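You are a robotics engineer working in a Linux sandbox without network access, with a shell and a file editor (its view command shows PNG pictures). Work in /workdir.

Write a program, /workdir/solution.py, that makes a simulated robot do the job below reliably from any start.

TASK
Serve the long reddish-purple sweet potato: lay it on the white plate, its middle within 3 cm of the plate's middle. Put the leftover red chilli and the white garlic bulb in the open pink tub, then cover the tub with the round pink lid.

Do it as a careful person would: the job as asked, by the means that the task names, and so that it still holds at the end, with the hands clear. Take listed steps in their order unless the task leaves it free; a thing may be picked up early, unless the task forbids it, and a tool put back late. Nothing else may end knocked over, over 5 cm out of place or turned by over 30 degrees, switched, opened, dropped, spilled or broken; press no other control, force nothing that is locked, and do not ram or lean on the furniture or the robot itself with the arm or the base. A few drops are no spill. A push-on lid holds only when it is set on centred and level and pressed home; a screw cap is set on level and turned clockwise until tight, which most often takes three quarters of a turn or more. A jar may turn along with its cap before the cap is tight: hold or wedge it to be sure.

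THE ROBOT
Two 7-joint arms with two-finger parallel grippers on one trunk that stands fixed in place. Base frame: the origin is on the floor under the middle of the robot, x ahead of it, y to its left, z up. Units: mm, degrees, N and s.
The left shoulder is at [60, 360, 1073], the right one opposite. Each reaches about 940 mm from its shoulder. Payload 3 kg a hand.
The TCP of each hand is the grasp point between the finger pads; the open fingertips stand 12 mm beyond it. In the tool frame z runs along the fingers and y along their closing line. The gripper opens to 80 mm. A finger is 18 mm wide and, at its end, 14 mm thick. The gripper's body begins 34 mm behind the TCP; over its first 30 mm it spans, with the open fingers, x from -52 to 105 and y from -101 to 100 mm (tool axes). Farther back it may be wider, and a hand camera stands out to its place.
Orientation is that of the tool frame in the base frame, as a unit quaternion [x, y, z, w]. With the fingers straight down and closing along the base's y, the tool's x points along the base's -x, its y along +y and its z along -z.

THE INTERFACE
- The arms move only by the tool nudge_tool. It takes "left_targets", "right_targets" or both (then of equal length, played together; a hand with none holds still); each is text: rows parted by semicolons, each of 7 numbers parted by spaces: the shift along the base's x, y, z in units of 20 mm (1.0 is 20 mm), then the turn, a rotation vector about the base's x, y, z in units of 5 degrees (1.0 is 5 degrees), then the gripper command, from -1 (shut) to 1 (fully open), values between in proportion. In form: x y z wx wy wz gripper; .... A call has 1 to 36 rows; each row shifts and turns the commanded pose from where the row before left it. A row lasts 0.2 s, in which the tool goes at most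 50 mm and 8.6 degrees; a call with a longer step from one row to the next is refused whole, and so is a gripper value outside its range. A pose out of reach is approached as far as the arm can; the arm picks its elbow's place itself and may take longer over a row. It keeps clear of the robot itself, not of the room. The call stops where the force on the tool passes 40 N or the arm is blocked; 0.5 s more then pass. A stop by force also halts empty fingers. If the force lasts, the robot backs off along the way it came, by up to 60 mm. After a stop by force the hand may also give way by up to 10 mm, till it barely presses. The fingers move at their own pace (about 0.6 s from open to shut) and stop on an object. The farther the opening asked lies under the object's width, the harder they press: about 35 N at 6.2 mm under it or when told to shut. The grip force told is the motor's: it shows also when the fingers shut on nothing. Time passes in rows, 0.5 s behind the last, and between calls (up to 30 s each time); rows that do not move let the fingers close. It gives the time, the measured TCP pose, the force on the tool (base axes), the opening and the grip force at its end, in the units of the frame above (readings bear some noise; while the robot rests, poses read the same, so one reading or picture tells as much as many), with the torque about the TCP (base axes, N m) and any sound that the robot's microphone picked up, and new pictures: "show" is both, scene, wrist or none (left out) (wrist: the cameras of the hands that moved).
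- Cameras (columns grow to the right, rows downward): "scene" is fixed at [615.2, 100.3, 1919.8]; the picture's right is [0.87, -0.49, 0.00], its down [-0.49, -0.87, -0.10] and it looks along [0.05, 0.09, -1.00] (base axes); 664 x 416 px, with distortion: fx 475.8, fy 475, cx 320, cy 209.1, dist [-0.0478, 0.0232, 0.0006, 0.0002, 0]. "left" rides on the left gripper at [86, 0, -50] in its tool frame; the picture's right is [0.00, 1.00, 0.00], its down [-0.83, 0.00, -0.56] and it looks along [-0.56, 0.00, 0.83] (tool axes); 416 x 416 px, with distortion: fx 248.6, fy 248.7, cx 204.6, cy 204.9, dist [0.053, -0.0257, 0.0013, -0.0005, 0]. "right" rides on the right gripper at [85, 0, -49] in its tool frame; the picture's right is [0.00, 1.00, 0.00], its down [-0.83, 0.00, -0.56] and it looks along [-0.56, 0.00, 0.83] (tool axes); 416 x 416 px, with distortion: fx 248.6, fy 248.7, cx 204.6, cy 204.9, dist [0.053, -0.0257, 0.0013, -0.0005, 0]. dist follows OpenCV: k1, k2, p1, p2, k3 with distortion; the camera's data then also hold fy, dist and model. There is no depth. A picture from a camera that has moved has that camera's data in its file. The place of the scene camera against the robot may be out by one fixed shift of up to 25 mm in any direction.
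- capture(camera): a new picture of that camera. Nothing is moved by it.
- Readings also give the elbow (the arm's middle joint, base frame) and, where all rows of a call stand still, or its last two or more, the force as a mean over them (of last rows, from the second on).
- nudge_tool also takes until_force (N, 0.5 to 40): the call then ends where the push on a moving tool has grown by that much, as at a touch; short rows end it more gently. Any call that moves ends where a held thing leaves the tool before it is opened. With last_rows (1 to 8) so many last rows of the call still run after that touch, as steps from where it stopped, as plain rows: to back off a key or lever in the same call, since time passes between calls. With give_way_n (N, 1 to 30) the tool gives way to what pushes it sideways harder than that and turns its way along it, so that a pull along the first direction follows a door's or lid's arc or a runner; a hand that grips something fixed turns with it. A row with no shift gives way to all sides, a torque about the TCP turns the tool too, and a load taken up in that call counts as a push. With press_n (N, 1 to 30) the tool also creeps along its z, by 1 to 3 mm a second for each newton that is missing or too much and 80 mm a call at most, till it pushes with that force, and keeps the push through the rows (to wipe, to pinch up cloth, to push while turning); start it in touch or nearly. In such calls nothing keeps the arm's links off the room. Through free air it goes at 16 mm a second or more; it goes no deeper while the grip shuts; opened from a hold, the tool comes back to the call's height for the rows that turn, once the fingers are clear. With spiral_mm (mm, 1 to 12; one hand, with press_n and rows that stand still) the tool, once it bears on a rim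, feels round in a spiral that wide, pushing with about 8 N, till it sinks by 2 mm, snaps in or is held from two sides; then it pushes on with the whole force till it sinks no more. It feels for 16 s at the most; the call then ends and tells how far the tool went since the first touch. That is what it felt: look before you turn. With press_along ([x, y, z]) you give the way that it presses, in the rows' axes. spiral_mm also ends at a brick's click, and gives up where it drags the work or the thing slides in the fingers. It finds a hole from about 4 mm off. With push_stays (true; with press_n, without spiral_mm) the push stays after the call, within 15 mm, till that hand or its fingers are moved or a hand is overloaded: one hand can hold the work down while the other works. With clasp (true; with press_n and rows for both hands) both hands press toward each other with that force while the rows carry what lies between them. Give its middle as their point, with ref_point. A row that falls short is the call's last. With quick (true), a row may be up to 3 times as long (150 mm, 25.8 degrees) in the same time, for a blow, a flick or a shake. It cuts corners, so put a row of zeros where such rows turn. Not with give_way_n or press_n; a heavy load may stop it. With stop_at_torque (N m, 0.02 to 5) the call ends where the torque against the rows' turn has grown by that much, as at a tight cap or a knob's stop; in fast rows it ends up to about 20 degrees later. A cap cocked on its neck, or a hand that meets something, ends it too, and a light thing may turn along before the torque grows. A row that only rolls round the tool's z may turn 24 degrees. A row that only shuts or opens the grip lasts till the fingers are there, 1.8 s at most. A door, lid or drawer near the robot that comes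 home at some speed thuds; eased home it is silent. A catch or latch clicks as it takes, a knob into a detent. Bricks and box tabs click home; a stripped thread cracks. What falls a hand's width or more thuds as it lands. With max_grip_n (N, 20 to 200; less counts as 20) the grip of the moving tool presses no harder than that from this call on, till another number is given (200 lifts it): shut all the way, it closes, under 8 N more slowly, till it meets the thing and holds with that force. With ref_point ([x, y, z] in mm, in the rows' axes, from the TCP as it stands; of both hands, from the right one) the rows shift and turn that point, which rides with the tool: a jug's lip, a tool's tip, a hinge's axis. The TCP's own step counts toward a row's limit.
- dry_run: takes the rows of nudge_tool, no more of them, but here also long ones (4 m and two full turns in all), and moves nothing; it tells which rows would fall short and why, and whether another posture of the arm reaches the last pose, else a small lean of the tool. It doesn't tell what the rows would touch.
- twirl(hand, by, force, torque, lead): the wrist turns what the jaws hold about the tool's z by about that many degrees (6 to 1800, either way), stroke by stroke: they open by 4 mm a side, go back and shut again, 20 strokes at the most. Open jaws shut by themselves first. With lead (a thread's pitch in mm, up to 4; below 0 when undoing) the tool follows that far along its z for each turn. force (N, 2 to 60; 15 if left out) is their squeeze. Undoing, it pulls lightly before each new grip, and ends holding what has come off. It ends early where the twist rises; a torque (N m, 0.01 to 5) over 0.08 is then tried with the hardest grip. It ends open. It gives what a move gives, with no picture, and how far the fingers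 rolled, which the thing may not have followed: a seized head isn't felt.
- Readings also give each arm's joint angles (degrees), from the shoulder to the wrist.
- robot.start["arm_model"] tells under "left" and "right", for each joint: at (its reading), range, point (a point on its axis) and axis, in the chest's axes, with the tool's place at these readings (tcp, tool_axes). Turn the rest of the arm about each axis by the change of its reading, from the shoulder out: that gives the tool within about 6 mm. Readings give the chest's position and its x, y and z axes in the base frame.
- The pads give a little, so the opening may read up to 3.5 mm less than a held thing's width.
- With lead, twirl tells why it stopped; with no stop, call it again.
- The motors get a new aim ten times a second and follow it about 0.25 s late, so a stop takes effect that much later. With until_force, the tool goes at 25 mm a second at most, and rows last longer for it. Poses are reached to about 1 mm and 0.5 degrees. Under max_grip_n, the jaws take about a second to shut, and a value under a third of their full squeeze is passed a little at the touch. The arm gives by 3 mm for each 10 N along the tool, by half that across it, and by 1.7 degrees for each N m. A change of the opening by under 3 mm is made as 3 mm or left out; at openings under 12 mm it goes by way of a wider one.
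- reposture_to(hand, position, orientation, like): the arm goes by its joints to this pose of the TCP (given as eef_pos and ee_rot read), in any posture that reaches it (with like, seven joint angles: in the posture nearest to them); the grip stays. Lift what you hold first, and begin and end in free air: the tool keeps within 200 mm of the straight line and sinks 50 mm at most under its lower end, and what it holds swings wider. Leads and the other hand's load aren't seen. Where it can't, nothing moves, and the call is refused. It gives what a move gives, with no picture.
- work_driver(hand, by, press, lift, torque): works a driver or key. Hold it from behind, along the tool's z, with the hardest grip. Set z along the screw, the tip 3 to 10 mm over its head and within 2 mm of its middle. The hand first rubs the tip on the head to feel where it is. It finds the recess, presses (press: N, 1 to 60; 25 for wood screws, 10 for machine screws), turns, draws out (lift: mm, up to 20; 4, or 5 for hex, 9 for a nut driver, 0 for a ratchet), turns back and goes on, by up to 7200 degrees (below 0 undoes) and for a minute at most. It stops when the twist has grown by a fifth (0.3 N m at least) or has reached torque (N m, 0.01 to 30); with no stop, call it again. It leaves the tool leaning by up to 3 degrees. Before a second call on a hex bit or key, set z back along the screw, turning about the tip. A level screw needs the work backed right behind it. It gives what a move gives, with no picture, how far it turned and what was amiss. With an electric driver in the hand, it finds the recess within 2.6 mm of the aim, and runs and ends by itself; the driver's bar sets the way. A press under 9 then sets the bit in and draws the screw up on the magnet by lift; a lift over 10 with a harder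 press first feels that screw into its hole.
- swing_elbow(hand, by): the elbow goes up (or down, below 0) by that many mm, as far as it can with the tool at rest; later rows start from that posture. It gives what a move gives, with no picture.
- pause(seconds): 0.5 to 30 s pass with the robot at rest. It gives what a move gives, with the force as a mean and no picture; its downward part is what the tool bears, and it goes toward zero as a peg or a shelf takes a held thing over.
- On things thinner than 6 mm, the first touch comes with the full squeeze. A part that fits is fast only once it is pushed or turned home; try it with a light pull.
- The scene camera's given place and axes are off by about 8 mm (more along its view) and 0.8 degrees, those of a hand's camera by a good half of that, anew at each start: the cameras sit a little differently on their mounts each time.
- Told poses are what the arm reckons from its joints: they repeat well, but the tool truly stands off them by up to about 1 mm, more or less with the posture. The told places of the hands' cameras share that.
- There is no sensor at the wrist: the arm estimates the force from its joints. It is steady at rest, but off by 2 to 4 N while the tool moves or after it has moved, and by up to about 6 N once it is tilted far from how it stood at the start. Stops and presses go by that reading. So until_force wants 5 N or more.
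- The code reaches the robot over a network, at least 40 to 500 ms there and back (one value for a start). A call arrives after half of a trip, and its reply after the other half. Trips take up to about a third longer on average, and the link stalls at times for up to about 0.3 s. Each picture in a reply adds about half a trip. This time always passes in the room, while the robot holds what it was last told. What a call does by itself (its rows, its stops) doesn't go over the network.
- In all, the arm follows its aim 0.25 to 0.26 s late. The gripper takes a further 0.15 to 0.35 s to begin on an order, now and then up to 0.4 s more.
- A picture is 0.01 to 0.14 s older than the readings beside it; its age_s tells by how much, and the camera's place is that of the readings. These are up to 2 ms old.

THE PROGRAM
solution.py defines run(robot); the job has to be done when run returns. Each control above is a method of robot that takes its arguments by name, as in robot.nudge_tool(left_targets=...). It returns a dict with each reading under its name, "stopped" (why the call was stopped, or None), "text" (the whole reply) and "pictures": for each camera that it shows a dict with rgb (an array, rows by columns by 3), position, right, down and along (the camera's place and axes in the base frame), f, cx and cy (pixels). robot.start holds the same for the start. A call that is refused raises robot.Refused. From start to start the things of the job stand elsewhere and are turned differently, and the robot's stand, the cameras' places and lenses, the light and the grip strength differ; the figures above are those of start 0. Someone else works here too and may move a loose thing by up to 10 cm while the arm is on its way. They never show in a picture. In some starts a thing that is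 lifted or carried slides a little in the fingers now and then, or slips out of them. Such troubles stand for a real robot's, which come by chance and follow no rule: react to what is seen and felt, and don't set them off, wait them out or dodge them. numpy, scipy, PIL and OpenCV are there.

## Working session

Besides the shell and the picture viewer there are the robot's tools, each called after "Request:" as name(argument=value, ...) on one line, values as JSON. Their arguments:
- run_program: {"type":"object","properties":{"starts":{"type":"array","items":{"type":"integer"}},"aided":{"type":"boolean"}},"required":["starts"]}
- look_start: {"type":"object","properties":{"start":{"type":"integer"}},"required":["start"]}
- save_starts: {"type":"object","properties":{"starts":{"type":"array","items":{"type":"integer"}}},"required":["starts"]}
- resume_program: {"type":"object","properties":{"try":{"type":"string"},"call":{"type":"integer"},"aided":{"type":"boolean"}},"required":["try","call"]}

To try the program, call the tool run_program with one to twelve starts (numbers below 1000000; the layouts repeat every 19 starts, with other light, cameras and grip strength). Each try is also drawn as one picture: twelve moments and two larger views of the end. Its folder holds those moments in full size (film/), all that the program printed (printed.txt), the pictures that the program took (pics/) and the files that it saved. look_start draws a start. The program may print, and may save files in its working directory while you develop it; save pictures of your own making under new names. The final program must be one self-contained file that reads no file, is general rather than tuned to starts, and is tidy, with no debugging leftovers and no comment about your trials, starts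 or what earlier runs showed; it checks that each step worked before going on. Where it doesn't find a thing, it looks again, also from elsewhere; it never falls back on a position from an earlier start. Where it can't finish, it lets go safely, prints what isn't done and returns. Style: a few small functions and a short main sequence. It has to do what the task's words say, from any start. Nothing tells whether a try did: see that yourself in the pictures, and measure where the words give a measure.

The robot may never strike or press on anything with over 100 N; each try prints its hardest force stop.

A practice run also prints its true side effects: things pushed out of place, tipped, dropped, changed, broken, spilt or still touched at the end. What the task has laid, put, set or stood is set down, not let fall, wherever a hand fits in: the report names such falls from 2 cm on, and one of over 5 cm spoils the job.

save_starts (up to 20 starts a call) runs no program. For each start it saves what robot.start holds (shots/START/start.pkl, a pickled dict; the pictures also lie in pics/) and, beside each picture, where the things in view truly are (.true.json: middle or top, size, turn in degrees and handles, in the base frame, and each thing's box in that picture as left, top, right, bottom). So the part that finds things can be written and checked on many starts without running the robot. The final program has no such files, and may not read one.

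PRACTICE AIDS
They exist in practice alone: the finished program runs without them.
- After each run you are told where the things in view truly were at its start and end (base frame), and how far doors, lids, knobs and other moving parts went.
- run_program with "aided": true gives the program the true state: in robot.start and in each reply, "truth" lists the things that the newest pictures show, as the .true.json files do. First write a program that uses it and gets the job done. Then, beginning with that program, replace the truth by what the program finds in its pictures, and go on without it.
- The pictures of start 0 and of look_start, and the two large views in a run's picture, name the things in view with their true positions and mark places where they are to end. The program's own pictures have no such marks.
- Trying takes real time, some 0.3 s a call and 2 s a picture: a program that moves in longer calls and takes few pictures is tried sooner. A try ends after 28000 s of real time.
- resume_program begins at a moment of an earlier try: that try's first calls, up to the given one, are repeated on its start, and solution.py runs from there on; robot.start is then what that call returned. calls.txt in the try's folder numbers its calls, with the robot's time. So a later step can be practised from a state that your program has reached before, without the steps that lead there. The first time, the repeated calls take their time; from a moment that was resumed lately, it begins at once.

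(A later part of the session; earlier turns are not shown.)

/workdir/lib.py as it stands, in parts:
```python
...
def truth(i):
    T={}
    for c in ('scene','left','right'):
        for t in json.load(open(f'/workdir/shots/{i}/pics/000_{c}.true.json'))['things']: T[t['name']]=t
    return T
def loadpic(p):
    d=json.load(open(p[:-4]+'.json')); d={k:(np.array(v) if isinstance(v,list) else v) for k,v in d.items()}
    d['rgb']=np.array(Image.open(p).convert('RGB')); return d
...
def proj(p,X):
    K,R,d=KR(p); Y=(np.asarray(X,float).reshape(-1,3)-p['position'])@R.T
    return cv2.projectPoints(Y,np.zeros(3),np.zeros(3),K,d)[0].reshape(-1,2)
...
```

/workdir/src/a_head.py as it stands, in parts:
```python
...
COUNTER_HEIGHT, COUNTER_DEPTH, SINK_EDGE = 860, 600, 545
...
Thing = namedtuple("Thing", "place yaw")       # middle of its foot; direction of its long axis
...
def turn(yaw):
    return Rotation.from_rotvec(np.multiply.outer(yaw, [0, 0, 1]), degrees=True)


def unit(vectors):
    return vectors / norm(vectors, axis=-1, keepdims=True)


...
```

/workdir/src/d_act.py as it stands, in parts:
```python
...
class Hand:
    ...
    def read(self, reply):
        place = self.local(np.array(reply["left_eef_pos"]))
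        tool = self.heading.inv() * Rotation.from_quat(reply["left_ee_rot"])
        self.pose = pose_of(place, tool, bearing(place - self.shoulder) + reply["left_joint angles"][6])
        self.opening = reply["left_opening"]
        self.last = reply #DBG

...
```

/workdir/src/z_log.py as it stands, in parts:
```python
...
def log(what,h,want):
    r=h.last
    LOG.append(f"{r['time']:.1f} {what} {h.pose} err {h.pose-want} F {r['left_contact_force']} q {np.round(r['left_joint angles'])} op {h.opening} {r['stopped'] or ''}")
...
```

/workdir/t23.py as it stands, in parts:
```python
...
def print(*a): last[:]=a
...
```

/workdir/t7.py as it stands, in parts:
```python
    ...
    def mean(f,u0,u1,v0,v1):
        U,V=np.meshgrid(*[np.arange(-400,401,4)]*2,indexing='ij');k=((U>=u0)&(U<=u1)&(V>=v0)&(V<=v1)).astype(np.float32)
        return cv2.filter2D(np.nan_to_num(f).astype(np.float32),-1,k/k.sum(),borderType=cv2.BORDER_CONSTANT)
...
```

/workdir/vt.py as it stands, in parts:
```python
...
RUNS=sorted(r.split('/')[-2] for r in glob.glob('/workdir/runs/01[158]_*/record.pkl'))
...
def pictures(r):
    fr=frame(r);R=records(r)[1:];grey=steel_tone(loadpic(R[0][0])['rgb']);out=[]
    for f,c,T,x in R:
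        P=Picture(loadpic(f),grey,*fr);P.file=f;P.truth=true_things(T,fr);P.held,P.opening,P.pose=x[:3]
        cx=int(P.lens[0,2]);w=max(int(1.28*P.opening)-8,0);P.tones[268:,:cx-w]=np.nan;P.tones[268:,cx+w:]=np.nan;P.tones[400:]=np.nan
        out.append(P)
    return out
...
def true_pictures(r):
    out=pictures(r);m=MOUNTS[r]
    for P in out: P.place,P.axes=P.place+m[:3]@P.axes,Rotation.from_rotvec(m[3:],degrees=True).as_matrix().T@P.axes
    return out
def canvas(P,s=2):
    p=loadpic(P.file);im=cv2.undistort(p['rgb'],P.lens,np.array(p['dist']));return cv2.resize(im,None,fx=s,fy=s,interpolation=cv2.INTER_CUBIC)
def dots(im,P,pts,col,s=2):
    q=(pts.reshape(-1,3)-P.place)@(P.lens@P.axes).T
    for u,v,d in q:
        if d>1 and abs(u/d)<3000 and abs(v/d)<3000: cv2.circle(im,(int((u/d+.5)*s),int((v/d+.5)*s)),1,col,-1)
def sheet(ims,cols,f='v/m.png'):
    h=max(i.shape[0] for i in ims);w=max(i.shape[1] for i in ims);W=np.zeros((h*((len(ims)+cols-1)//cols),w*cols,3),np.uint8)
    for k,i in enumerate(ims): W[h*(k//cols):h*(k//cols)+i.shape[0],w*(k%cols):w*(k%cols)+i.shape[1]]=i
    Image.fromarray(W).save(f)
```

```bash
cd /workdir; cat > src/b_see.py <<'E'


# ---------------------------------------------------------------- seeing

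# A thing's outline is that of an ellipsoid (a ring if flat): its half axes, the height of its
# middle, the range of its redness, and a mix of tones that falls by about one across its edge.
Outline = namedtuple("Outline", "half height redness mix")
OUTLINES = {
    "plate": Outline((100, 95, 0.1), 19, (-0.07, 0.09), (-4, 0, 4)),
    "tub": Outline((108, 102.5, 0.1), 126, (0.2, 0.8), (14, 0, 0)),
    "lid": Outline((120, 120, 0.1), 3, (0.08, 0.21), (14, 0, 2)),
    "mug": Outline((41, 41, 0.1), 100, (-0.07, 0.09), (-6, 0, 6)),
    "potato": Outline((56, 22, 20), 20, (0.33, 0.7), (5, 0, 0)),
    "chilli": Outline((46, 7.5, 7), 7, (0.55, 2), (4, 0, 0)),
    "garlic": Outline((24.5, 24.5, 20), 18, (-0.04, 0.27), (-3, -12, 5)),
}
Sighting = namedtuple("Sighting", "share shown swell thing")


def tones(rgb):
    """A picture as redness, blueness and lightness: log(red / green), log(blue / green), log(green)."""
    red, green, blue = cv2.split(np.log(cv2.GaussianBlur(rgb.astype(np.float32), (0, 0), 0.8) + 4))
    return cv2.merge([red - green, blue - green, green])


def steel_tone(rgb):
    """The commonest grey of a picture of the counter; it shows the camera's colour cast."""
    pixels = tones(rgb)[::4, ::4].reshape(-1, 3)
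    grey = np.median(pixels, axis=0)
    for _ in range(6):
        grey = np.median(pixels[norm((pixels - grey)[:, :2], axis=1) < 0.05], axis=0)
    return grey


class Picture:
    """A picture's tones against those of steel, to be read at points in space."""

    def __init__(self, shot, grey, heading, corner):
        self.lens = np.array([[shot["f"], 0, shot["cx"]], [0, shot["fy"], shot["cy"]], [0, 0, 1]])
        maps = cv2.initUndistortRectifyMap(self.lens, np.array(shot["dist"]), None, self.lens,
                                           shot["rgb"].shape[1::-1], cv2.CV_32F)
        self.tones = cv2.remap(tones(shot["rgb"]) - grey, *maps, cv2.INTER_LINEAR, borderValue=[np.nan] * 3)
        self.place = heading.inv().apply(np.subtract(shot["position"], corner))
        self.axes = heading.inv().apply([shot["right"], shot["down"], shot["along"]])

    def at(self, points):
        """The tones at a table of points; not a number where a point is out of view."""
        u, v, depth = cv2.split(np.float32((points - self.place) @ (self.lens @ self.axes).T))
        depth = np.maximum(depth, 1)
        return cv2.remap(self.tones, u / depth, v / depth, cv2.INTER_LINEAR, borderValue=[np.nan] * 3)

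    def silhouette(self, outline, places, yaw, count):
        """Points round the outline of a thing at each of the places, and their outward normals."""
        axes, middles = turn(yaw).as_matrix(), places + [0, 0, outline.height]
        view = unit((self.place - middles) @ axes / outline.half)
        first = unit([1, 0, 0] - view * view[:, :1])
        angles = np.arange(count)[:, None] * 2 * np.pi / count
        ring = np.cos(angles) * first[:, None] + np.sin(angles) * np.cross(view, first)[:, None]
        return middles[:, None] + ring * outline.half @ axes.T, unit(ring / outline.half) @ axes.T

    def guesses(self, outline, low, high, floor):
        """The few places and yaws in a rectangle at which the outline has the most contrast all round."""
        step = max(3.6, outline.half[1] / 16)
        places = np.mgrid[low[0]:high[0]:step, low[1]:high[1]:step, floor:floor + 1].reshape(3, -1).T
        ring = turn(np.arange(0, 360, 45)).apply([0.6 * outline.half[1], 0, outline.height])
        redness = self.at(places[:, None] + ring)[..., 0]
        places = places[((redness > outline.redness[0]) & (redness < outline.redness[1])).sum(1) >= 4]
        if not len(places):
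            return
        yaws, scores = np.arange(0, 180, 10) if outline.half[0] > 2 * outline.half[1] else [90], []
        for yaw in yaws:
            points, normals = self.silhouette(outline, places, yaw, 24)
            contrast = (self.at(points - step * normals) - self.at(points + step * normals)) @ outline.mix
            scores.append(np.nansum(contrast.clip(-0.3, 1), axis=1) / np.isfinite(contrast).sum(1).clip(16))
        scores = np.array(scores)
        for _ in range(3):
            yaw, best = np.unravel_index(scores.argmax(), scores.shape)
            if scores[yaw, best] > 0.3:
                yield Thing(places[best], yaws[yaw])
            scores[:, norm(places - places[best], axis=1) < 15] = 0

    def fit(self, outline, thing):
        """Draw the outline onto the edges near it, and tell which share of it has an edge."""
        swell = 0
        for span in (9, 6, 4, 4):
            (points,), (normals,) = self.silhouette(outline, thing.place[None], thing.yaw, 90)
            pixel = norm(points - self.place, axis=1).mean() / self.lens[0, 0]
            offsets = swell + np.linspace(-span, span, 41)
            inner, outer = [self.at(points[:, None] + normals[:, None] * (offsets + side)[:, None]) @ outline.mix
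                            for side in (-1.5 * pixel, 1.5 * pixel)]
            shown, contrast = np.isfinite(inner + outer).all(1), np.nan_to_num(inner - outer)
            edges, strong = offsets[contrast.argmax(1)], shown & (contrast.max(1) > 0.4)
            lever = np.cross(points - thing.place, normals)[:, 2] * np.pi / 180
            effects = np.c_[normals[:, :2], lever, np.ones(90)][strong]
            change = least_squares(lambda c: np.r_[effects @ c - edges[strong], c * [0.1, 0.1, 0.03, 1]],
                                   [0, 0, 0, swell], loss="cauchy").x
            thing, swell = Thing(thing.place + [*change[:2], 0], thing.yaw + change[2]), change[3]
        hits = np.abs(effects @ change - edges[strong]) < 2.5
        return Sighting(hits.sum() / max(shown.sum(), 1), shown.mean(), swell, thing)
E
cat > t30.py <<'E'
exec(open('vt.py').read())
from multiprocessing import Pool
def one(r):
    out=[]
    for k,P in enumerate(true_pictures(r)):
        covered='lid' in P.truth and P.truth['lid'].place[2]>100
        for n,O in OUTLINES.items():
            if n==P.held:continue
            for fl in ((0,126) if n=='lid' else (0,)):
                t=time.time();G=list(P.guesses(O,(0,0),(560,560),fl));S=[P.fit(O,g) for g in G];t=time.time()-t
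                th=P.truth.get(n)
                if covered and n in('tub','garlic','chilli'):th=None
                if th is not None and abs(th.place[2]-fl)>40: th=None
                vis=np.isfinite(P.at(P.silhouette(O,th.place[None],th.yaw,40)[0])[0,:,0]).mean() if th is not None else 0
                out.append(dict(r=r,k=k,file=P.file,n=n,fl=fl,S=[tuple(s[:3])+(tuple(s.thing),) for s in S],th=None if th is None else tuple(th),vis=vis,t=t,held=P.held,near=P.place[2]<260))
    return out
if __name__=='__main__':
    pickle.dump(sum(Pool(2).map(one,RUNS),[]),open('cands.pkl','wb'))
E
cat > t31.py <<'E'
from lib import *
C=pickle.load(open('cands.pkl','rb'));np.set_printoptions(precision=2)
for n in ['plate','tub','lid','mug','potato','chilli','garlic']:
    T=[];F=[];miss=[]
    for c in C:
        if c['n']!=n:continue
        got=False
        for s in c['S']:
            if s[1]<.45 or abs(s[2])>4.5: continue
            e=np.linalg.norm((s[3][0]-c['th'][0])[:2]) if c['th'] else 999
            if e<(20 if n=='chilli' else 12):
                if not got:T.append((s[0],s[1],s[2],e,c['near'],c['file'][14:]))
                got=True
            else:F.append((round(s[0],2),round(s[1],2),round(s[2],1),s[3][0].round().tolist(),c['held'],c['file'][14:].replace('/pics','')[:-9]))
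        if not got and c['vis']>.65: miss.append((round(c['vis'],2),c['held'],c['file'][14:].replace('/pics','')[:-9]))
    A=np.array([t[:5] for t in T],float)
    print(n,len(T),'share',np.percentile(A[:,0],[0,5,25,50]),'swell',np.percentile(A[:,2],[0,50,100]),'err',np.percentile(A[:,3],[50,95,100]),'t %.2f'%np.mean([c['t'] for c in C if c['n']==n]))
    print('   low',[(round(t[0],2),t[5].replace('/pics','')[:-9]) for t in sorted(T)[:5]]);print('   false',len(F),*sorted(F,key=lambda f:-f[0])[:5],sep='\n      ');print('   miss',len(miss),miss[:8])
E
export OMP_NUM_THREADS=1 OPENBLAS_NUM_THREADS=1; time python3 t30.py 2>&1 | tail -5; python3 t31.py | sed 's/np.float64//g'
```

```text
plate 118 share [0.5  0.63 0.78 0.86] swell [-3.16  1.85  4.48] err [1.48 4.61 7.13] t 0.07
   low [((0.5), '018_start15/031'), ((0.51), '018_start18/146'), ((0.54), '018_start9/143'), ((0.58), '018_start19/146'), ((0.59), '011_start5/129')]
   false
      464
      ((0.86), (0.48), (2.7), [114.0, 171.0, 0.0], None, '015_start4/047')
      ((0.61), (0.63), (0.7), [517.0, 141.0, 0.0], 'chilli', '015_start2/063')
      ((0.56), (0.5), (2.3), [110.0, 172.0, 0.0], None, '018_start18/062')
      ((0.49), (0.66), (1.0), [99.0, 460.0, 0.0], None, '015_start2/020')
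      ((0.48), (0.69), (-2.9), [185.0, 405.0, 0.0], None, '015_start13/011')
   miss 3 [((0.72), 'potato', '015_start1/029'), ((1.0), None, '018_start17/115'), ((0.7), 'potato', '018_start19/031')]
tub 67 share [0.66 0.69 0.77 0.84] swell [-2.81  1.19  4.23] err [2.58 5.94 6.67] t 0.02
   low [((0.66), '018_start19/123'), ((0.67), '018_start11/100'), ((0.68), '015_start1/099'), ((0.69), '018_start9/120'), ((0.7), '018_start18/123')]
   false
      109
      ((0.53), (0.8), (-2.3), [370.0, 269.0, 0.0], 'garlic', '018_start16/087')
      ((0.52), (0.49), (-0.6), [429.0, 221.0, 0.0], 'garlic', '018_start16/087')
      ((0.49), (0.46), (0.1), [422.0, 229.0, 0.0], 'chilli', '018_start16/062')
      ((0.49), (0.82), (-3.2), [380.0, 257.0, 0.0], 'garlic', '018_start16/087')
      ((0.48), (0.62), (2.1), [294.0, 244.0, 0.0], None, '018_start16/012')
   miss 0 []
lid 122 share [0.53 0.56 0.63 0.93] swell [-1.    0.92  2.89] err [1.27 3.74 6.47] t 0.02
   low [((0.53), '015_start12/076'), ((0.53), '015_start4/098'), ((0.55), '015_start4/072'), ((0.55), '018_start9/090'), ((0.55), '011_start8/079')]
   false
      309
      ((0.4), (0.7), (1.0), [314.0, 337.0, 126.0], None, '011_start5/015')
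      ((0.39), (0.6), (0.9), [350.0, 352.0, 126.0], None, '015_start2/118')
      ((0.38), (0.7), (0.1), [331.0, 329.0, 126.0], None, '018_start16/016')
      ((0.37), (0.6), (-0.5), [350.0, 353.0, 126.0], None, '015_start2/118')
      ((0.37), (0.57), (-2.8), [365.0, 339.0, 126.0], None, '018_start19/016')
   miss 0 []
mug 92 share [0.8  0.94 0.96 0.97] swell [-0.22  0.52  0.97] err [1.4  2.48 4.04] t 0.07
   low [((0.8), '018_start17/067'), ((0.93), '015_start3/039'), ((0.93), '011_start5/011'), ((0.93), '018_start9/041'), ((0.94), '015_start2/011')]
   false
      418
      ((0.97), (0.64), (-2.4), [-5.0, 390.0, 0.0], None, '018_start14/144')
      ((0.9), (0.67), (-2.1), [-8.0, 389.0, 0.0], None, '018_start6/130')
      ((0.84), (0.97), (-2.0), [-3.0, 399.0, 0.0], None, '015_start13/134')
      ((0.82), (1.0), (-1.5), [-4.0, 398.0, 0.0], None, '015_start3/126')
      ((0.8), (1.0), (-1.5), [-0.0, 403.0, 0.0], None, '011_start5/015')
   miss 3 [((1.0), 'garlic', '015_start12/094'), ((1.0), 'garlic', '018_start14/098'), ((1.0), 'garlic', '018_start15/085')]
potato 147 share [0.55 0.77 0.82 0.89] swell [-3.16 -0.44  3.62] err [ 2.22  6.78 11.39] t 0.11
   low [((0.55), '011_start8/011'), ((0.74), '015_start1/099'), ((0.74), '015_start2/150'), ((0.77), '018_start6/022'), ((0.77), '011_start5/020')]
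   false
      149
      ((0.96), (0.53), (1.3), [117.0, 171.0, 0.0], None, '018_start14/057')
      ((0.95), (0.62), (2.4), [117.0, 148.0, 0.0], None, '011_start0/046')
      ((0.95), (0.62), (2.3), [117.0, 148.0, 0.0], None, '011_start0/046')
      ((0.94), (0.59), (1.9), [115.0, 151.0, 0.0], None, '018_start19/064')
      ((0.94), (0.59), (2.0), [115.0, 151.0, 0.0], None, '018_start19/064')
   miss 3 [((1.0), None, '011_start8/054'), ((0.72), None, '015_start3/046'), ((1.0), None, '018_start17/115')]
chilli 153 share [0.48 0.67 0.73 0.79] swell [-3.68 -0.33  1.87] err [ 7.42 15.67 19.78] t 0.06
   low [((0.48), '015_start1/099'), ((0.57), '015_start3/072'), ((0.66), '018_start18/011'), ((0.66), '018_start11/070'), ((0.66), '015_start1/011')]
   false
      111
      ((0.84), (0.5), (3.4), [91.0, 136.0, 0.0], 'potato', '015_start2/029')
      ((0.83), (0.47), (-0.7), [74.0, 438.0, 0.0], None, '011_start8/025')
      ((0.83), (0.47), (-0.7), [74.0, 438.0, 0.0], None, '011_start8/025')
      ((0.83), (0.51), (-0.9), [14.0, 178.0, 0.0], 'potato', '018_start16/030')
      ((0.76), (0.54), (2.3), [94.0, 136.0, 0.0], 'potato', '015_start1/029')
   miss 2 [((1.0), None, '011_start5/098'), ((1.0), None, '018_start14/109')]
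garlic 80 share [0.61 0.67 0.85 0.94] swell [-2.18  0.17  2.16] err [2.42 5.93 9.11] t 0.10
   low [((0.61), '015_start12/083'), ((0.63), '015_start13/077'), ((0.66), '015_start1/076'), ((0.67), '011_start8/069'), ((0.67), '018_start14/068')]
   false
      514
      ((0.88), (0.62), (-3.0), [97.0, 517.0, 0.0], None, '018_start6/048')
      ((0.8), (0.54), (0.2), [116.0, 536.0, 0.0], None, '018_start17/072')
      ((0.78), (0.57), (-0.3), [252.0, 14.0, 0.0], None, '018_start15/017')
      ((0.77), (0.52), (-0.1), [254.0, 19.0, 0.0], None, '015_start12/015')
      ((0.76), (0.47), (1.5), [207.0, 401.0, 0.0], None, '018_start15/129')
   miss 4 [((1.0), None, '018_start11/077'), ((1.0), 'chilli', '018_start15/057'), ((1.0), 'chilli', '018_start16/062'), ((1.0), None, '018_start17/115')]
real	1m12.519s
user	2m16.181s
sys	0m3.197s
```

```bash
cd /workdir; cat > src/b_see.py <<'E'


# ---------------------------------------------------------------- seeing

# A thing's outline is that of an ellipsoid (a ring if flat): its half axes, the height of its
# middle, the range of its redness, a mix of tones that falls by about one across its edge, and
# the share of that edge that has to be seen.
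Outline = namedtuple("Outline", "half height redness mix needed")
OUTLINES = {
    "plate": Outline((100, 95, 0.1), 19, (-0.07, 0.09), (-4, 0, 4), 0.5),
    "tub": Outline((108, 102.5, 0.1), 126, (0.2, 0.8), (14, 0, 0), 0.5),
    "lid": Outline((120, 120, 0.1), 3, (0.08, 0.21), (14, 0, 2), 0.45),
    "mug": Outline((41, 41, 0.1), 100, (-0.07, 0.09), (-6, 0, 6), 0.75),
    "potato": Outline((56, 22, 20), 20, (0.33, 0.7), (5, 0, 0), 0.68),
    "chilli": Outline((46, 7.5, 7), 7, (0.55, 2), (4, 0, 0), 0.6),
    "garlic": Outline((24.5, 24.5, 20), 18, (-0.04, 0.27), (-3, -12, 5), 0.65),
}
Sighting = namedtuple("Sighting", "found shown thing")      # shares of the edge: found, and in view


def tones(rgb):
    """A picture as redness, blueness and lightness: log(red / green), log(blue / green), log(green)."""
    red, green, blue = cv2.split(np.log(cv2.GaussianBlur(rgb.astype(np.float32), (0, 0), 0.8) + 4))
    return cv2.merge([red - green, blue - green, green])


def steel_tone(shot):
    """The commonest grey of a picture of the counter; it shows the camera's colour cast."""
    pixels = tones(shot["rgb"])[::4, ::4].reshape(-1, 3)
    grey = np.median(pixels, axis=0)
    for _ in range(6):
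        grey = np.median(pixels[norm((pixels - grey)[:, :2], axis=1) < 0.05], axis=0)
    return grey


class Picture:
    """A picture's tones against those of steel, to be read at points in space."""

    def __init__(self, shot, grey):
        self.lens = np.array([[shot["f"], 0, shot["cx"]], [0, shot["fy"], shot["cy"]], [0, 0, 1]])
        maps = cv2.initUndistortRectifyMap(self.lens, np.array(shot["dist"]), None, self.lens,
                                           shot["rgb"].shape[1::-1], cv2.CV_32F)
        self.tones = cv2.remap(tones(shot["rgb"]) - grey, *maps, cv2.INTER_LINEAR, borderValue=[np.nan] * 3)
        self.place, self.axes = np.array(shot["position"]), np.array([shot["right"], shot["down"], shot["along"]])

    def reframe(self, heading, origin):
        self.place, self.axes = heading.inv().apply(self.place - origin), heading.inv().apply(self.axes)

    def correct(self, error):
        """Allow for a camera that is shifted and turned on its mount by this much, in its own axes."""
        self.place = self.place + error[:3] @ self.axes
        self.axes = Rotation.from_rotvec(error[3:] @ self.axes, degrees=True).apply(self.axes)

    def corrected(self, points, error):
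        """Where points that were seen at their height would be, were the camera corrected."""
        rays = points - self.place
        shift = error[:3] @ self.axes + np.cross(np.radians(error[3:]) @ self.axes, rays)
        return points + shift - rays * shift[..., 2:] / rays[..., 2:]

    def at(self, points):
        """The tones at a table of points; not a number where a point is out of view."""
        u, v, depth = cv2.split(np.float32((points - self.place) @ (self.lens @ self.axes).T))
        depth = np.maximum(depth, 1)
        return cv2.remap(self.tones, u / depth, v / depth, cv2.INTER_LINEAR, borderValue=[np.nan] * 3)

    def silhouette(self, outline, places, yaw, count):
        """Points round the outline of a thing at each of the places, and their outward normals."""
        axes, middles = turn(yaw).as_matrix(), places + [0, 0, outline.height]
        view = unit((self.place - middles) @ axes / outline.half)
        first = unit([1, 0, 0] - view * view[:, :1])
        angles = np.arange(count)[:, None] * 2 * np.pi / count
        ring = np.cos(angles) * first[:, None] + np.sin(angles) * np.cross(view, first)[:, None]
        return middles[:, None] + ring * outline.half @ axes.T, unit(ring / outline.half) @ axes.T

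    def guesses(self, outline, near, span):
        """The few places within span of near, and yaws, at which an outline has most contrast all round."""
        length, width, _ = outline.half
        step = max(3.6, width / 16)
        low, high = np.maximum(near[:2] - span, 0.7 * width), np.minimum(near[:2] + span, [COUNTER_DEPTH, SINK_EDGE])
        places = np.mgrid[low[0]:high[0]:step, low[1]:high[1]:step, near[2]:near[2] + 0.5].reshape(3, -1).T
        if len(places):
            redness = self.at(places[:, None] + turn(np.arange(0, 360, 45)).apply([0.6 * width, 0, outline.height]))[..., 0]
            places = places[((redness > outline.redness[0]) & (redness < outline.redness[1])).sum(1) >= 4]
        if not len(places):
            return
        yaws, scores = np.arange(0, 180, 10) if length > 2 * width else [90], []
        for yaw in yaws:
            points, normals = self.silhouette(outline, places, yaw, 24)
            contrast = (self.at(points - step * normals) - self.at(points + step * normals)) @ outline.mix
            scores.append(np.nansum(contrast.clip(-0.3, 1), axis=1) / 24)
        scores = np.array(scores)
        for _ in range(3):
            yaw, best = np.unravel_index(scores.argmax(), scores.shape)
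            if scores[yaw, best] > 0.25:
                yield Thing(places[best], yaws[yaw])
            scores[:, norm(places - places[best], axis=1) < 15] = 0

    def fit(self, outline, thing):
        """Draw an outline onto the edges near it, letting it swell or shrink a little."""
        swell = 0
        for span in (9, 7, 5, 5, 4, 4):
            (points,), (normals,) = self.silhouette(outline, thing.place[None], thing.yaw, 90)
            pixel = norm(points - self.place, axis=1).mean() / self.lens[0, 0]
            offsets = swell + np.linspace(-span, span, 41)
            inner, outer = [self.at(points[:, None] + normals[:, None] * (offsets + side)[:, None]) @ outline.mix
                            for side in (-1.5 * pixel, 1.5 * pixel)]
            shown, contrast = np.isfinite(inner + outer).all(1), np.nan_to_num(inner - outer)
            edges, strong = offsets[contrast.argmax(1)], shown & (contrast.max(1) > 0.4)
            lever = np.cross(points - thing.place, normals)[:, 2] * np.pi / 180
            effects = np.c_[normals[:, :2], lever, np.ones(90)][strong]
            change = least_squares(lambda c: np.r_[effects @ c - edges[strong], c * [0.1, 0.1, 0.02, 0], [c[3]] * 9],
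                                   [0, 0, 0, swell], loss="cauchy").x
            thing, swell = Thing(thing.place + [*change[:2], 0], thing.yaw + change[2]), change[3].clip(-4, 4)
        return Sighting((np.abs(effects @ change - edges[strong]) < 2.5).sum() / 90, shown.mean(), thing)
E
python3 - <<'E'
import re
s=open('vt.py').read()
s=s.replace("grey=steel_tone(loadpic(R[0][0])['rgb'])","grey=steel_tone(loadpic(R[0][0]))").replace("P=Picture(loadpic(f),grey,*fr);","P=Picture(loadpic(f),grey);P.reframe(*fr);")
s=s.replace("P.place,P.axes=P.place+m[:3]@P.axes,Rotation.from_rotvec(m[3:],degrees=True).as_matrix().T@P.axes","P.correct(m)")
open('vt.py','w').write(s)
s=open('t30.py').read().replace("P.guesses(O,(0,0),(560,560),fl)","P.guesses(O,np.array([300,300,fl]),300)").replace("tuple(s[:3])+(tuple(s.thing),)","(s.found,s.shown,0,tuple(s.thing))")
open('t30.py','w').write(s)
s=open('t31.py').read().replace("if c['n']!=n:continue","if c['n']!=n or c['held']:continue").replace("if s[1]<.45 or abs(s[2])>4.5: continue","if s[1]<(.5 if n in('plate','tub','lid') else .85): continue").replace("c['vis']>.65","c['vis']>.9")
open('t31.py','w').write(s)
E
export OMP_NUM_THREADS=1 OPENBLAS_NUM_THREADS=1; time python3 t30.py 2>&1 | tail -5; python3 t31.py | sed 's/np.float64//g'
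```

```text
plate 111 share [0.33 0.37 0.69 0.73] swell [0. 0. 0.] err [1.75 4.51 5.26] t 0.09
   low [((0.33), '018_start9/143'), ((0.36), '018_start14/141'), ((0.36), '011_start5/129'), ((0.36), '018_start18/146'), ((0.36), '015_start1/122')]
   false
      419
      ((0.43), (0.9), 0, [111.0, 202.0, 0.0], None, '018_start17/115')
      ((0.38), (0.97), 0, [106.0, 194.0, 0.0], None, '018_start17/115')
      ((0.36), (1.0), 0, [117.0, 309.0, 0.0], None, '015_start12/049')
      ((0.36), (1.0), 0, [168.0, 379.0, 0.0], None, '018_start10/005')
      ((0.36), (0.83), 0, [169.0, 376.0, 0.0], None, '018_start18/011')
   miss 1 [((1.0), None, '018_start17/115')]
tub 56 share [0.44 0.47 0.59 0.68] swell [0. 0. 0.] err [3.04 6.14 7.85] t 0.03
   low [((0.44), '015_start3/005'), ((0.46), '015_start2/005'), ((0.46), '018_start19/006'), ((0.48), '018_start18/005'), ((0.49), '011_start0/005')]
   false
      120
      ((0.49), (1.0), 0, [346.0, 146.0, 0.0], None, '018_start16/073')
      ((0.43), (1.0), 0, [327.0, 140.0, 0.0], None, '018_start19/094')
      ((0.39), (1.0), 0, [348.0, 143.0, 0.0], None, '015_start2/104')
      ((0.38), (0.93), 0, [347.0, 146.0, 0.0], None, '015_start2/076')
      ((0.37), (1.0), 0, [256.0, 220.0, 0.0], None, '015_start1/015')
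   miss 0 []
lid 103 share [0.31 0.33 0.37 0.68] swell [0. 0. 0.] err [1.05 3.66 7.48] t 0.03
   low [((0.31), '018_start9/120'), ((0.31), '018_start9/090'), ((0.31), '015_start12/076'), ((0.32), '015_start4/072'), ((0.33), '018_start9/057')]
   false
      395
      ((0.28), (1.0), 0, [311.0, 257.0, 0.0], None, '018_start19/016')
      ((0.27), (0.99), 0, [238.0, 389.0, 126.0], None, '018_start16/006')
      ((0.26), (0.94), 0, [289.0, 310.0, 126.0], None, '015_start1/005')
      ((0.24), (0.68), 0, [325.0, 328.0, 126.0], None, '015_start2/015')
      ((0.24), (0.92), 0, [283.0, 366.0, 126.0], None, '018_start15/007')
   miss 0 []
mug 69 share [0.82 0.85 0.97 0.97] swell [0. 0. 0.] err [1.42 2.39 4.03] t 0.08
   low [((0.82), '015_start1/011'), ((0.83), '015_start13/011'), ((0.84), '015_start3/011'), ((0.84), '015_start4/012'), ((0.87), '018_start18/011')]
   false
      259
      ((0.57), (1.0), 0, [509.0, 468.0, 0.0], None, '015_start2/118')
      ((0.56), (1.0), 0, [210.0, 150.0, 0.0], None, '011_start8/005')
      ((0.54), (1.0), 0, [113.0, 250.0, 0.0], None, '015_start4/133')
      ((0.53), (1.0), 0, [51.0, 392.0, 0.0], None, '015_start1/011')
      ((0.53), (1.0), 0, [110.0, 249.0, 0.0], None, '015_start13/134')
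   miss 2 [((1.0), None, '018_start11/012'), ((1.0), None, '018_start14/011')]
potato 120 share [0.61 0.74 0.79 0.84] swell [0. 0. 0.] err [2.04 4.92 5.79] t 0.11
   low [((0.61), '018_start17/138'), ((0.69), '015_start1/099'), ((0.69), '015_start13/099'), ((0.71), '015_start13/011'), ((0.73), '015_start3/100')]
   false
      157
      ((0.69), (1.0), 0, [118.0, 165.0, 0.0], None, '011_start8/054')
      ((0.67), (1.0), 0, [118.0, 165.0, 0.0], None, '011_start8/054')
      ((0.66), (1.0), 0, [118.0, 165.0, 0.0], None, '011_start8/054')
      ((0.53), (1.0), 0, [285.0, 59.0, 0.0], None, '018_start16/016')
      ((0.53), (1.0), 0, [348.0, 194.0, 0.0], None, '018_start16/073')
   miss 5 [((1.0), None, '011_start8/054'), ((1.0), None, '015_start4/012'), ((0.95), None, '018_start16/012'), ((1.0), None, '018_start17/115'), ((0.92), None, '018_start9/006')]
chilli 121 share [0.5  0.66 0.72 0.77] swell [0. 0. 0.] err [ 6.95 15.81 18.01] t 0.08
   low [((0.5), '015_start1/099'), ((0.54), '018_start11/100'), ((0.56), '015_start1/039'), ((0.59), '018_start17/041'), ((0.63), '018_start11/070')]
   false
      179
      ((0.69), (1.0), 0, [35.0, 325.0, 0.0], None, '018_start17/006')
      ((0.62), (1.0), 0, [133.0, 120.0, 0.0], None, '015_start3/046')
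      ((0.62), (1.0), 0, [171.0, 114.0, 0.0], None, '018_start16/049')
      ((0.6), (1.0), 0, [368.0, 204.0, 0.0], None, '018_start16/073')
      ((0.59), (1.0), 0, [113.0, 156.0, 0.0], None, '018_start19/146')
   miss 3 [((1.0), None, '011_start5/098'), ((1.0), None, '018_start14/109'), ((0.92), None, '018_start15/022')]
garlic 76 share [0.62 0.73 0.85 0.94] swell [0. 0. 0.] err [2.34 5.45 9.05] t 0.11
   low [((0.62), '015_start12/083'), ((0.63), '015_start13/077'), ((0.66), '018_start14/025'), ((0.67), '015_start1/076'), ((0.76), '018_start15/096')]
   false
      542
      ((0.73), (1.0), 0, [192.0, 345.0, 0.0], None, '018_start11/012')
      ((0.72), (1.0), 0, [193.0, 343.0, 0.0], None, '015_start12/011')
      ((0.72), (1.0), 0, [192.0, 342.0, 0.0], None, '015_start13/011')
      ((0.72), (1.0), 0, [239.0, 10.0, 0.0], None, '018_start16/073')
      ((0.71), (1.0), 0, [193.0, 344.0, 0.0], None, '015_start4/012')
   miss 2 [((1.0), None, '018_start11/077'), ((1.0), None, '018_start17/115')]
real	1m25.505s
user	2m41.789s
sys	0m2.711s
```

```bash
cd /workdir; cat > t32.py <<'E'
exec(open('vt.py').read())
def edges(P,O,th,span=8):
    (points,),(normals,)=P.silhouette(O,th.place[None],th.yaw,36);pixel=norm(points-P.place,axis=1).mean()/P.lens[0,0];off=np.linspace(-span,span,81)
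    a,b=[P.at(points[:,None]+normals[:,None]*(off+s)[:,None])@O.mix for s in(-1.5*pixel,1.5*pixel)]
    c=np.nan_to_num(a-b);return np.where(np.isfinite(a+b).all(1)&(c.max(1)>.5),off[c.argmax(1)],np.nan)
E={}
for r in RUNS:
    for P in true_pictures(r):
        for n,O in (('plate',OUTLINES['plate']._replace(half=(98,98,.1))),('tub',OUTLINES['tub']._replace(half=(105,105,.1))),('lid',OUTLINES['lid'])):
            if n in P.truth and not P.held and P.place[2]>260 and not(n=='tub' and P.truth.get('lid',P.truth['tub']).place[2]>99): E.setdefault(n,[]).append(edges(P,O,P.truth[n]))
for n,e in E.items(): print(n,np.nanmedian(e,0),'\n',np.nanmedian(np.abs(e-np.nanmedian(e,0)),0))
ims=[]
for r,f in [('018_start16','073'),('018_start17','115'),('011_start8','054'),('018_start11','077'),('018_start14','109'),('015_start1','099')]:
    P=[p for p in true_pictures(r) if '/'+f in p.file][0];im=canvas(P,1.2)
    for n,th in P.truth.items(): dots(im,P,P.silhouette(OUTLINES[n],th.place[None],th.yaw,40)[0],(0,255,0),1.2)
    ims.append(im)
sheet(ims,3)
E
python3 t32.py 2>&1 | grep -v Warn
```

```text
plate [1.8 1.8 1.6 1.6 1.4 1.2 1.4 1.  1.4 1.6 1.4 1.6 1.6 1.8 1.7 1.8 2.  2.4 2.6 2.6 2.4 2.6 2.6 2.4 2.4 2.4 2.6 2.8 2.4 2.  1.8 1.8 1.4 1.6 1.8 1.8] 
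 [0.4 0.6 0.4 0.4 0.4 0.6 0.6 0.8 0.8 0.8 0.8 0.7 0.6 0.5 0.5 0.4 0.6 0.4 0.6 0.6 0.6 0.6 0.4 0.6 0.8 1.  1.  1.  1.  0.8 0.8 0.6 0.8 0.6 0.4 0.4]
tub [ 4.6  4.   3.2  2.6  2.4  2.8  2.   2.2  2.4  2.6  2.3  2.   2.   1.8  1.8  1.6  1.4  1.6  2.   0.7  0.   0.  -0.2 -0.4  0.   0.4  0.6  1.5  1.4  2.5  4.1  3.4  2.8  2.8  2.8  4.4] 
 [0.8 0.8 0.6 0.4 0.4 0.6 0.5 0.6 0.6 0.6 0.5 0.6 0.6 0.6 1.2 0.8 0.7 0.6 0.8 0.8 1.2 0.8 1.  0.8 0.8 0.6 0.8 0.9 1.1 1.1 1.1 1.2 0.8 0.6 0.8 0.6]
lid [ 1.6  1.4  1.1  1.2  0.8  1.   0.8  1.   0.8  0.4  0.8  1.4  1.4  1.4  1.6  1.4  1.4  1.2  1.2  1.2  0.7  0.6  0.4  0.2  0.2  0.2  0.4  0.   0.  -0.4 -0.4 -0.2  0.2  0.4  1.4  1. ] 
 [0.9 0.6 0.8 1.  0.6 0.4 0.4 0.6 0.8 1.  0.8 0.6 0.6 0.4 0.6 0.6 0.6 1.  0.8 0.9 0.9 1.  1.  1.  1.2 0.8 1.  0.8 1.  0.6 1.  1.2 1.4 1.2 0.8 0.8]
```

View /workdir/v/m.png

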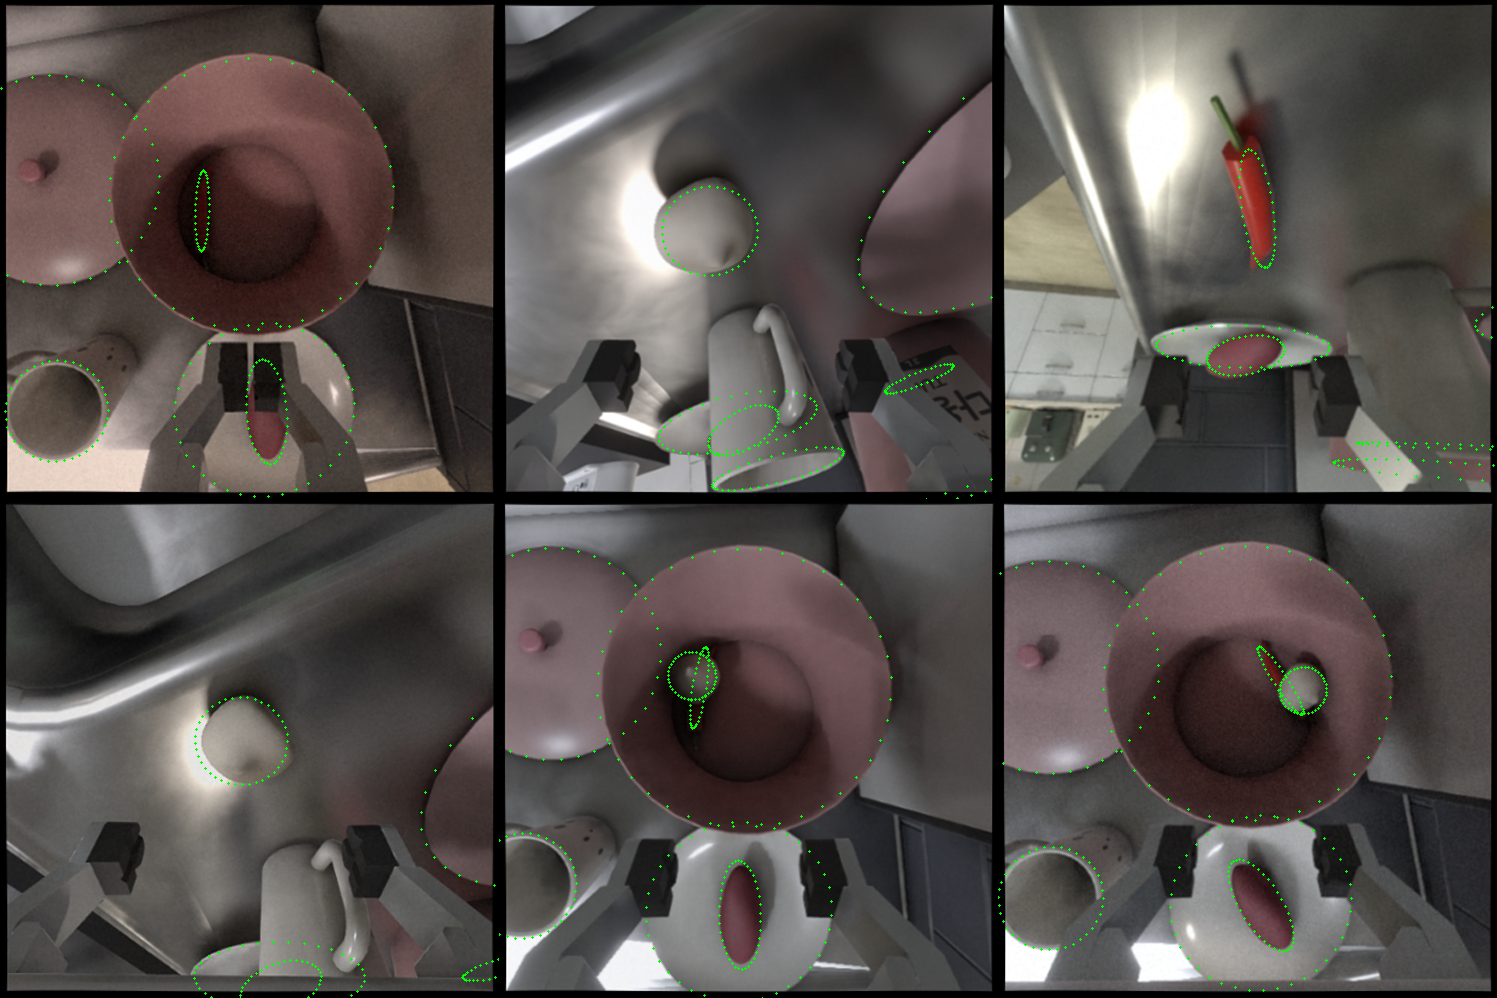

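```bash
cd /workdir; cat > t33.py <<'E'
exec(open('vt.py').read())
rows={'chilli':[],'potato':[],'mug':[]}
for r in RUNS[::2]:
    Ps=true_pictures(r)
    for n,z in (('chilli',7),('potato',20),('mug',80)):
        P=Ps[2];th=P.truth.get(n)
        if th is None: rows[n].append(np.zeros((400,150,3),np.uint8));continue
        g=np.mgrid[100:-100:-.5,37.5:-37.5:-.5,z:z+1][...,0].transpose(1,2,0)@turn(th.yaw).as_matrix().T+th.place
        t=np.nan_to_num(P.at(g));im=(np.exp(np.dstack([t[...,0]+t[...,2],t[...,2],t[...,1]+t[...,2]]))*100).clip(0,255).astype(np.uint8)
        im[::20,75]=(0,255,0);im[200,::10]=(0,255,0);im[::20,74]=(0,255,0);rows[n].append(im)
sheet(sum(rows.values(),[]),10)
E
python3 t33.py
```

```text
(no output)
```

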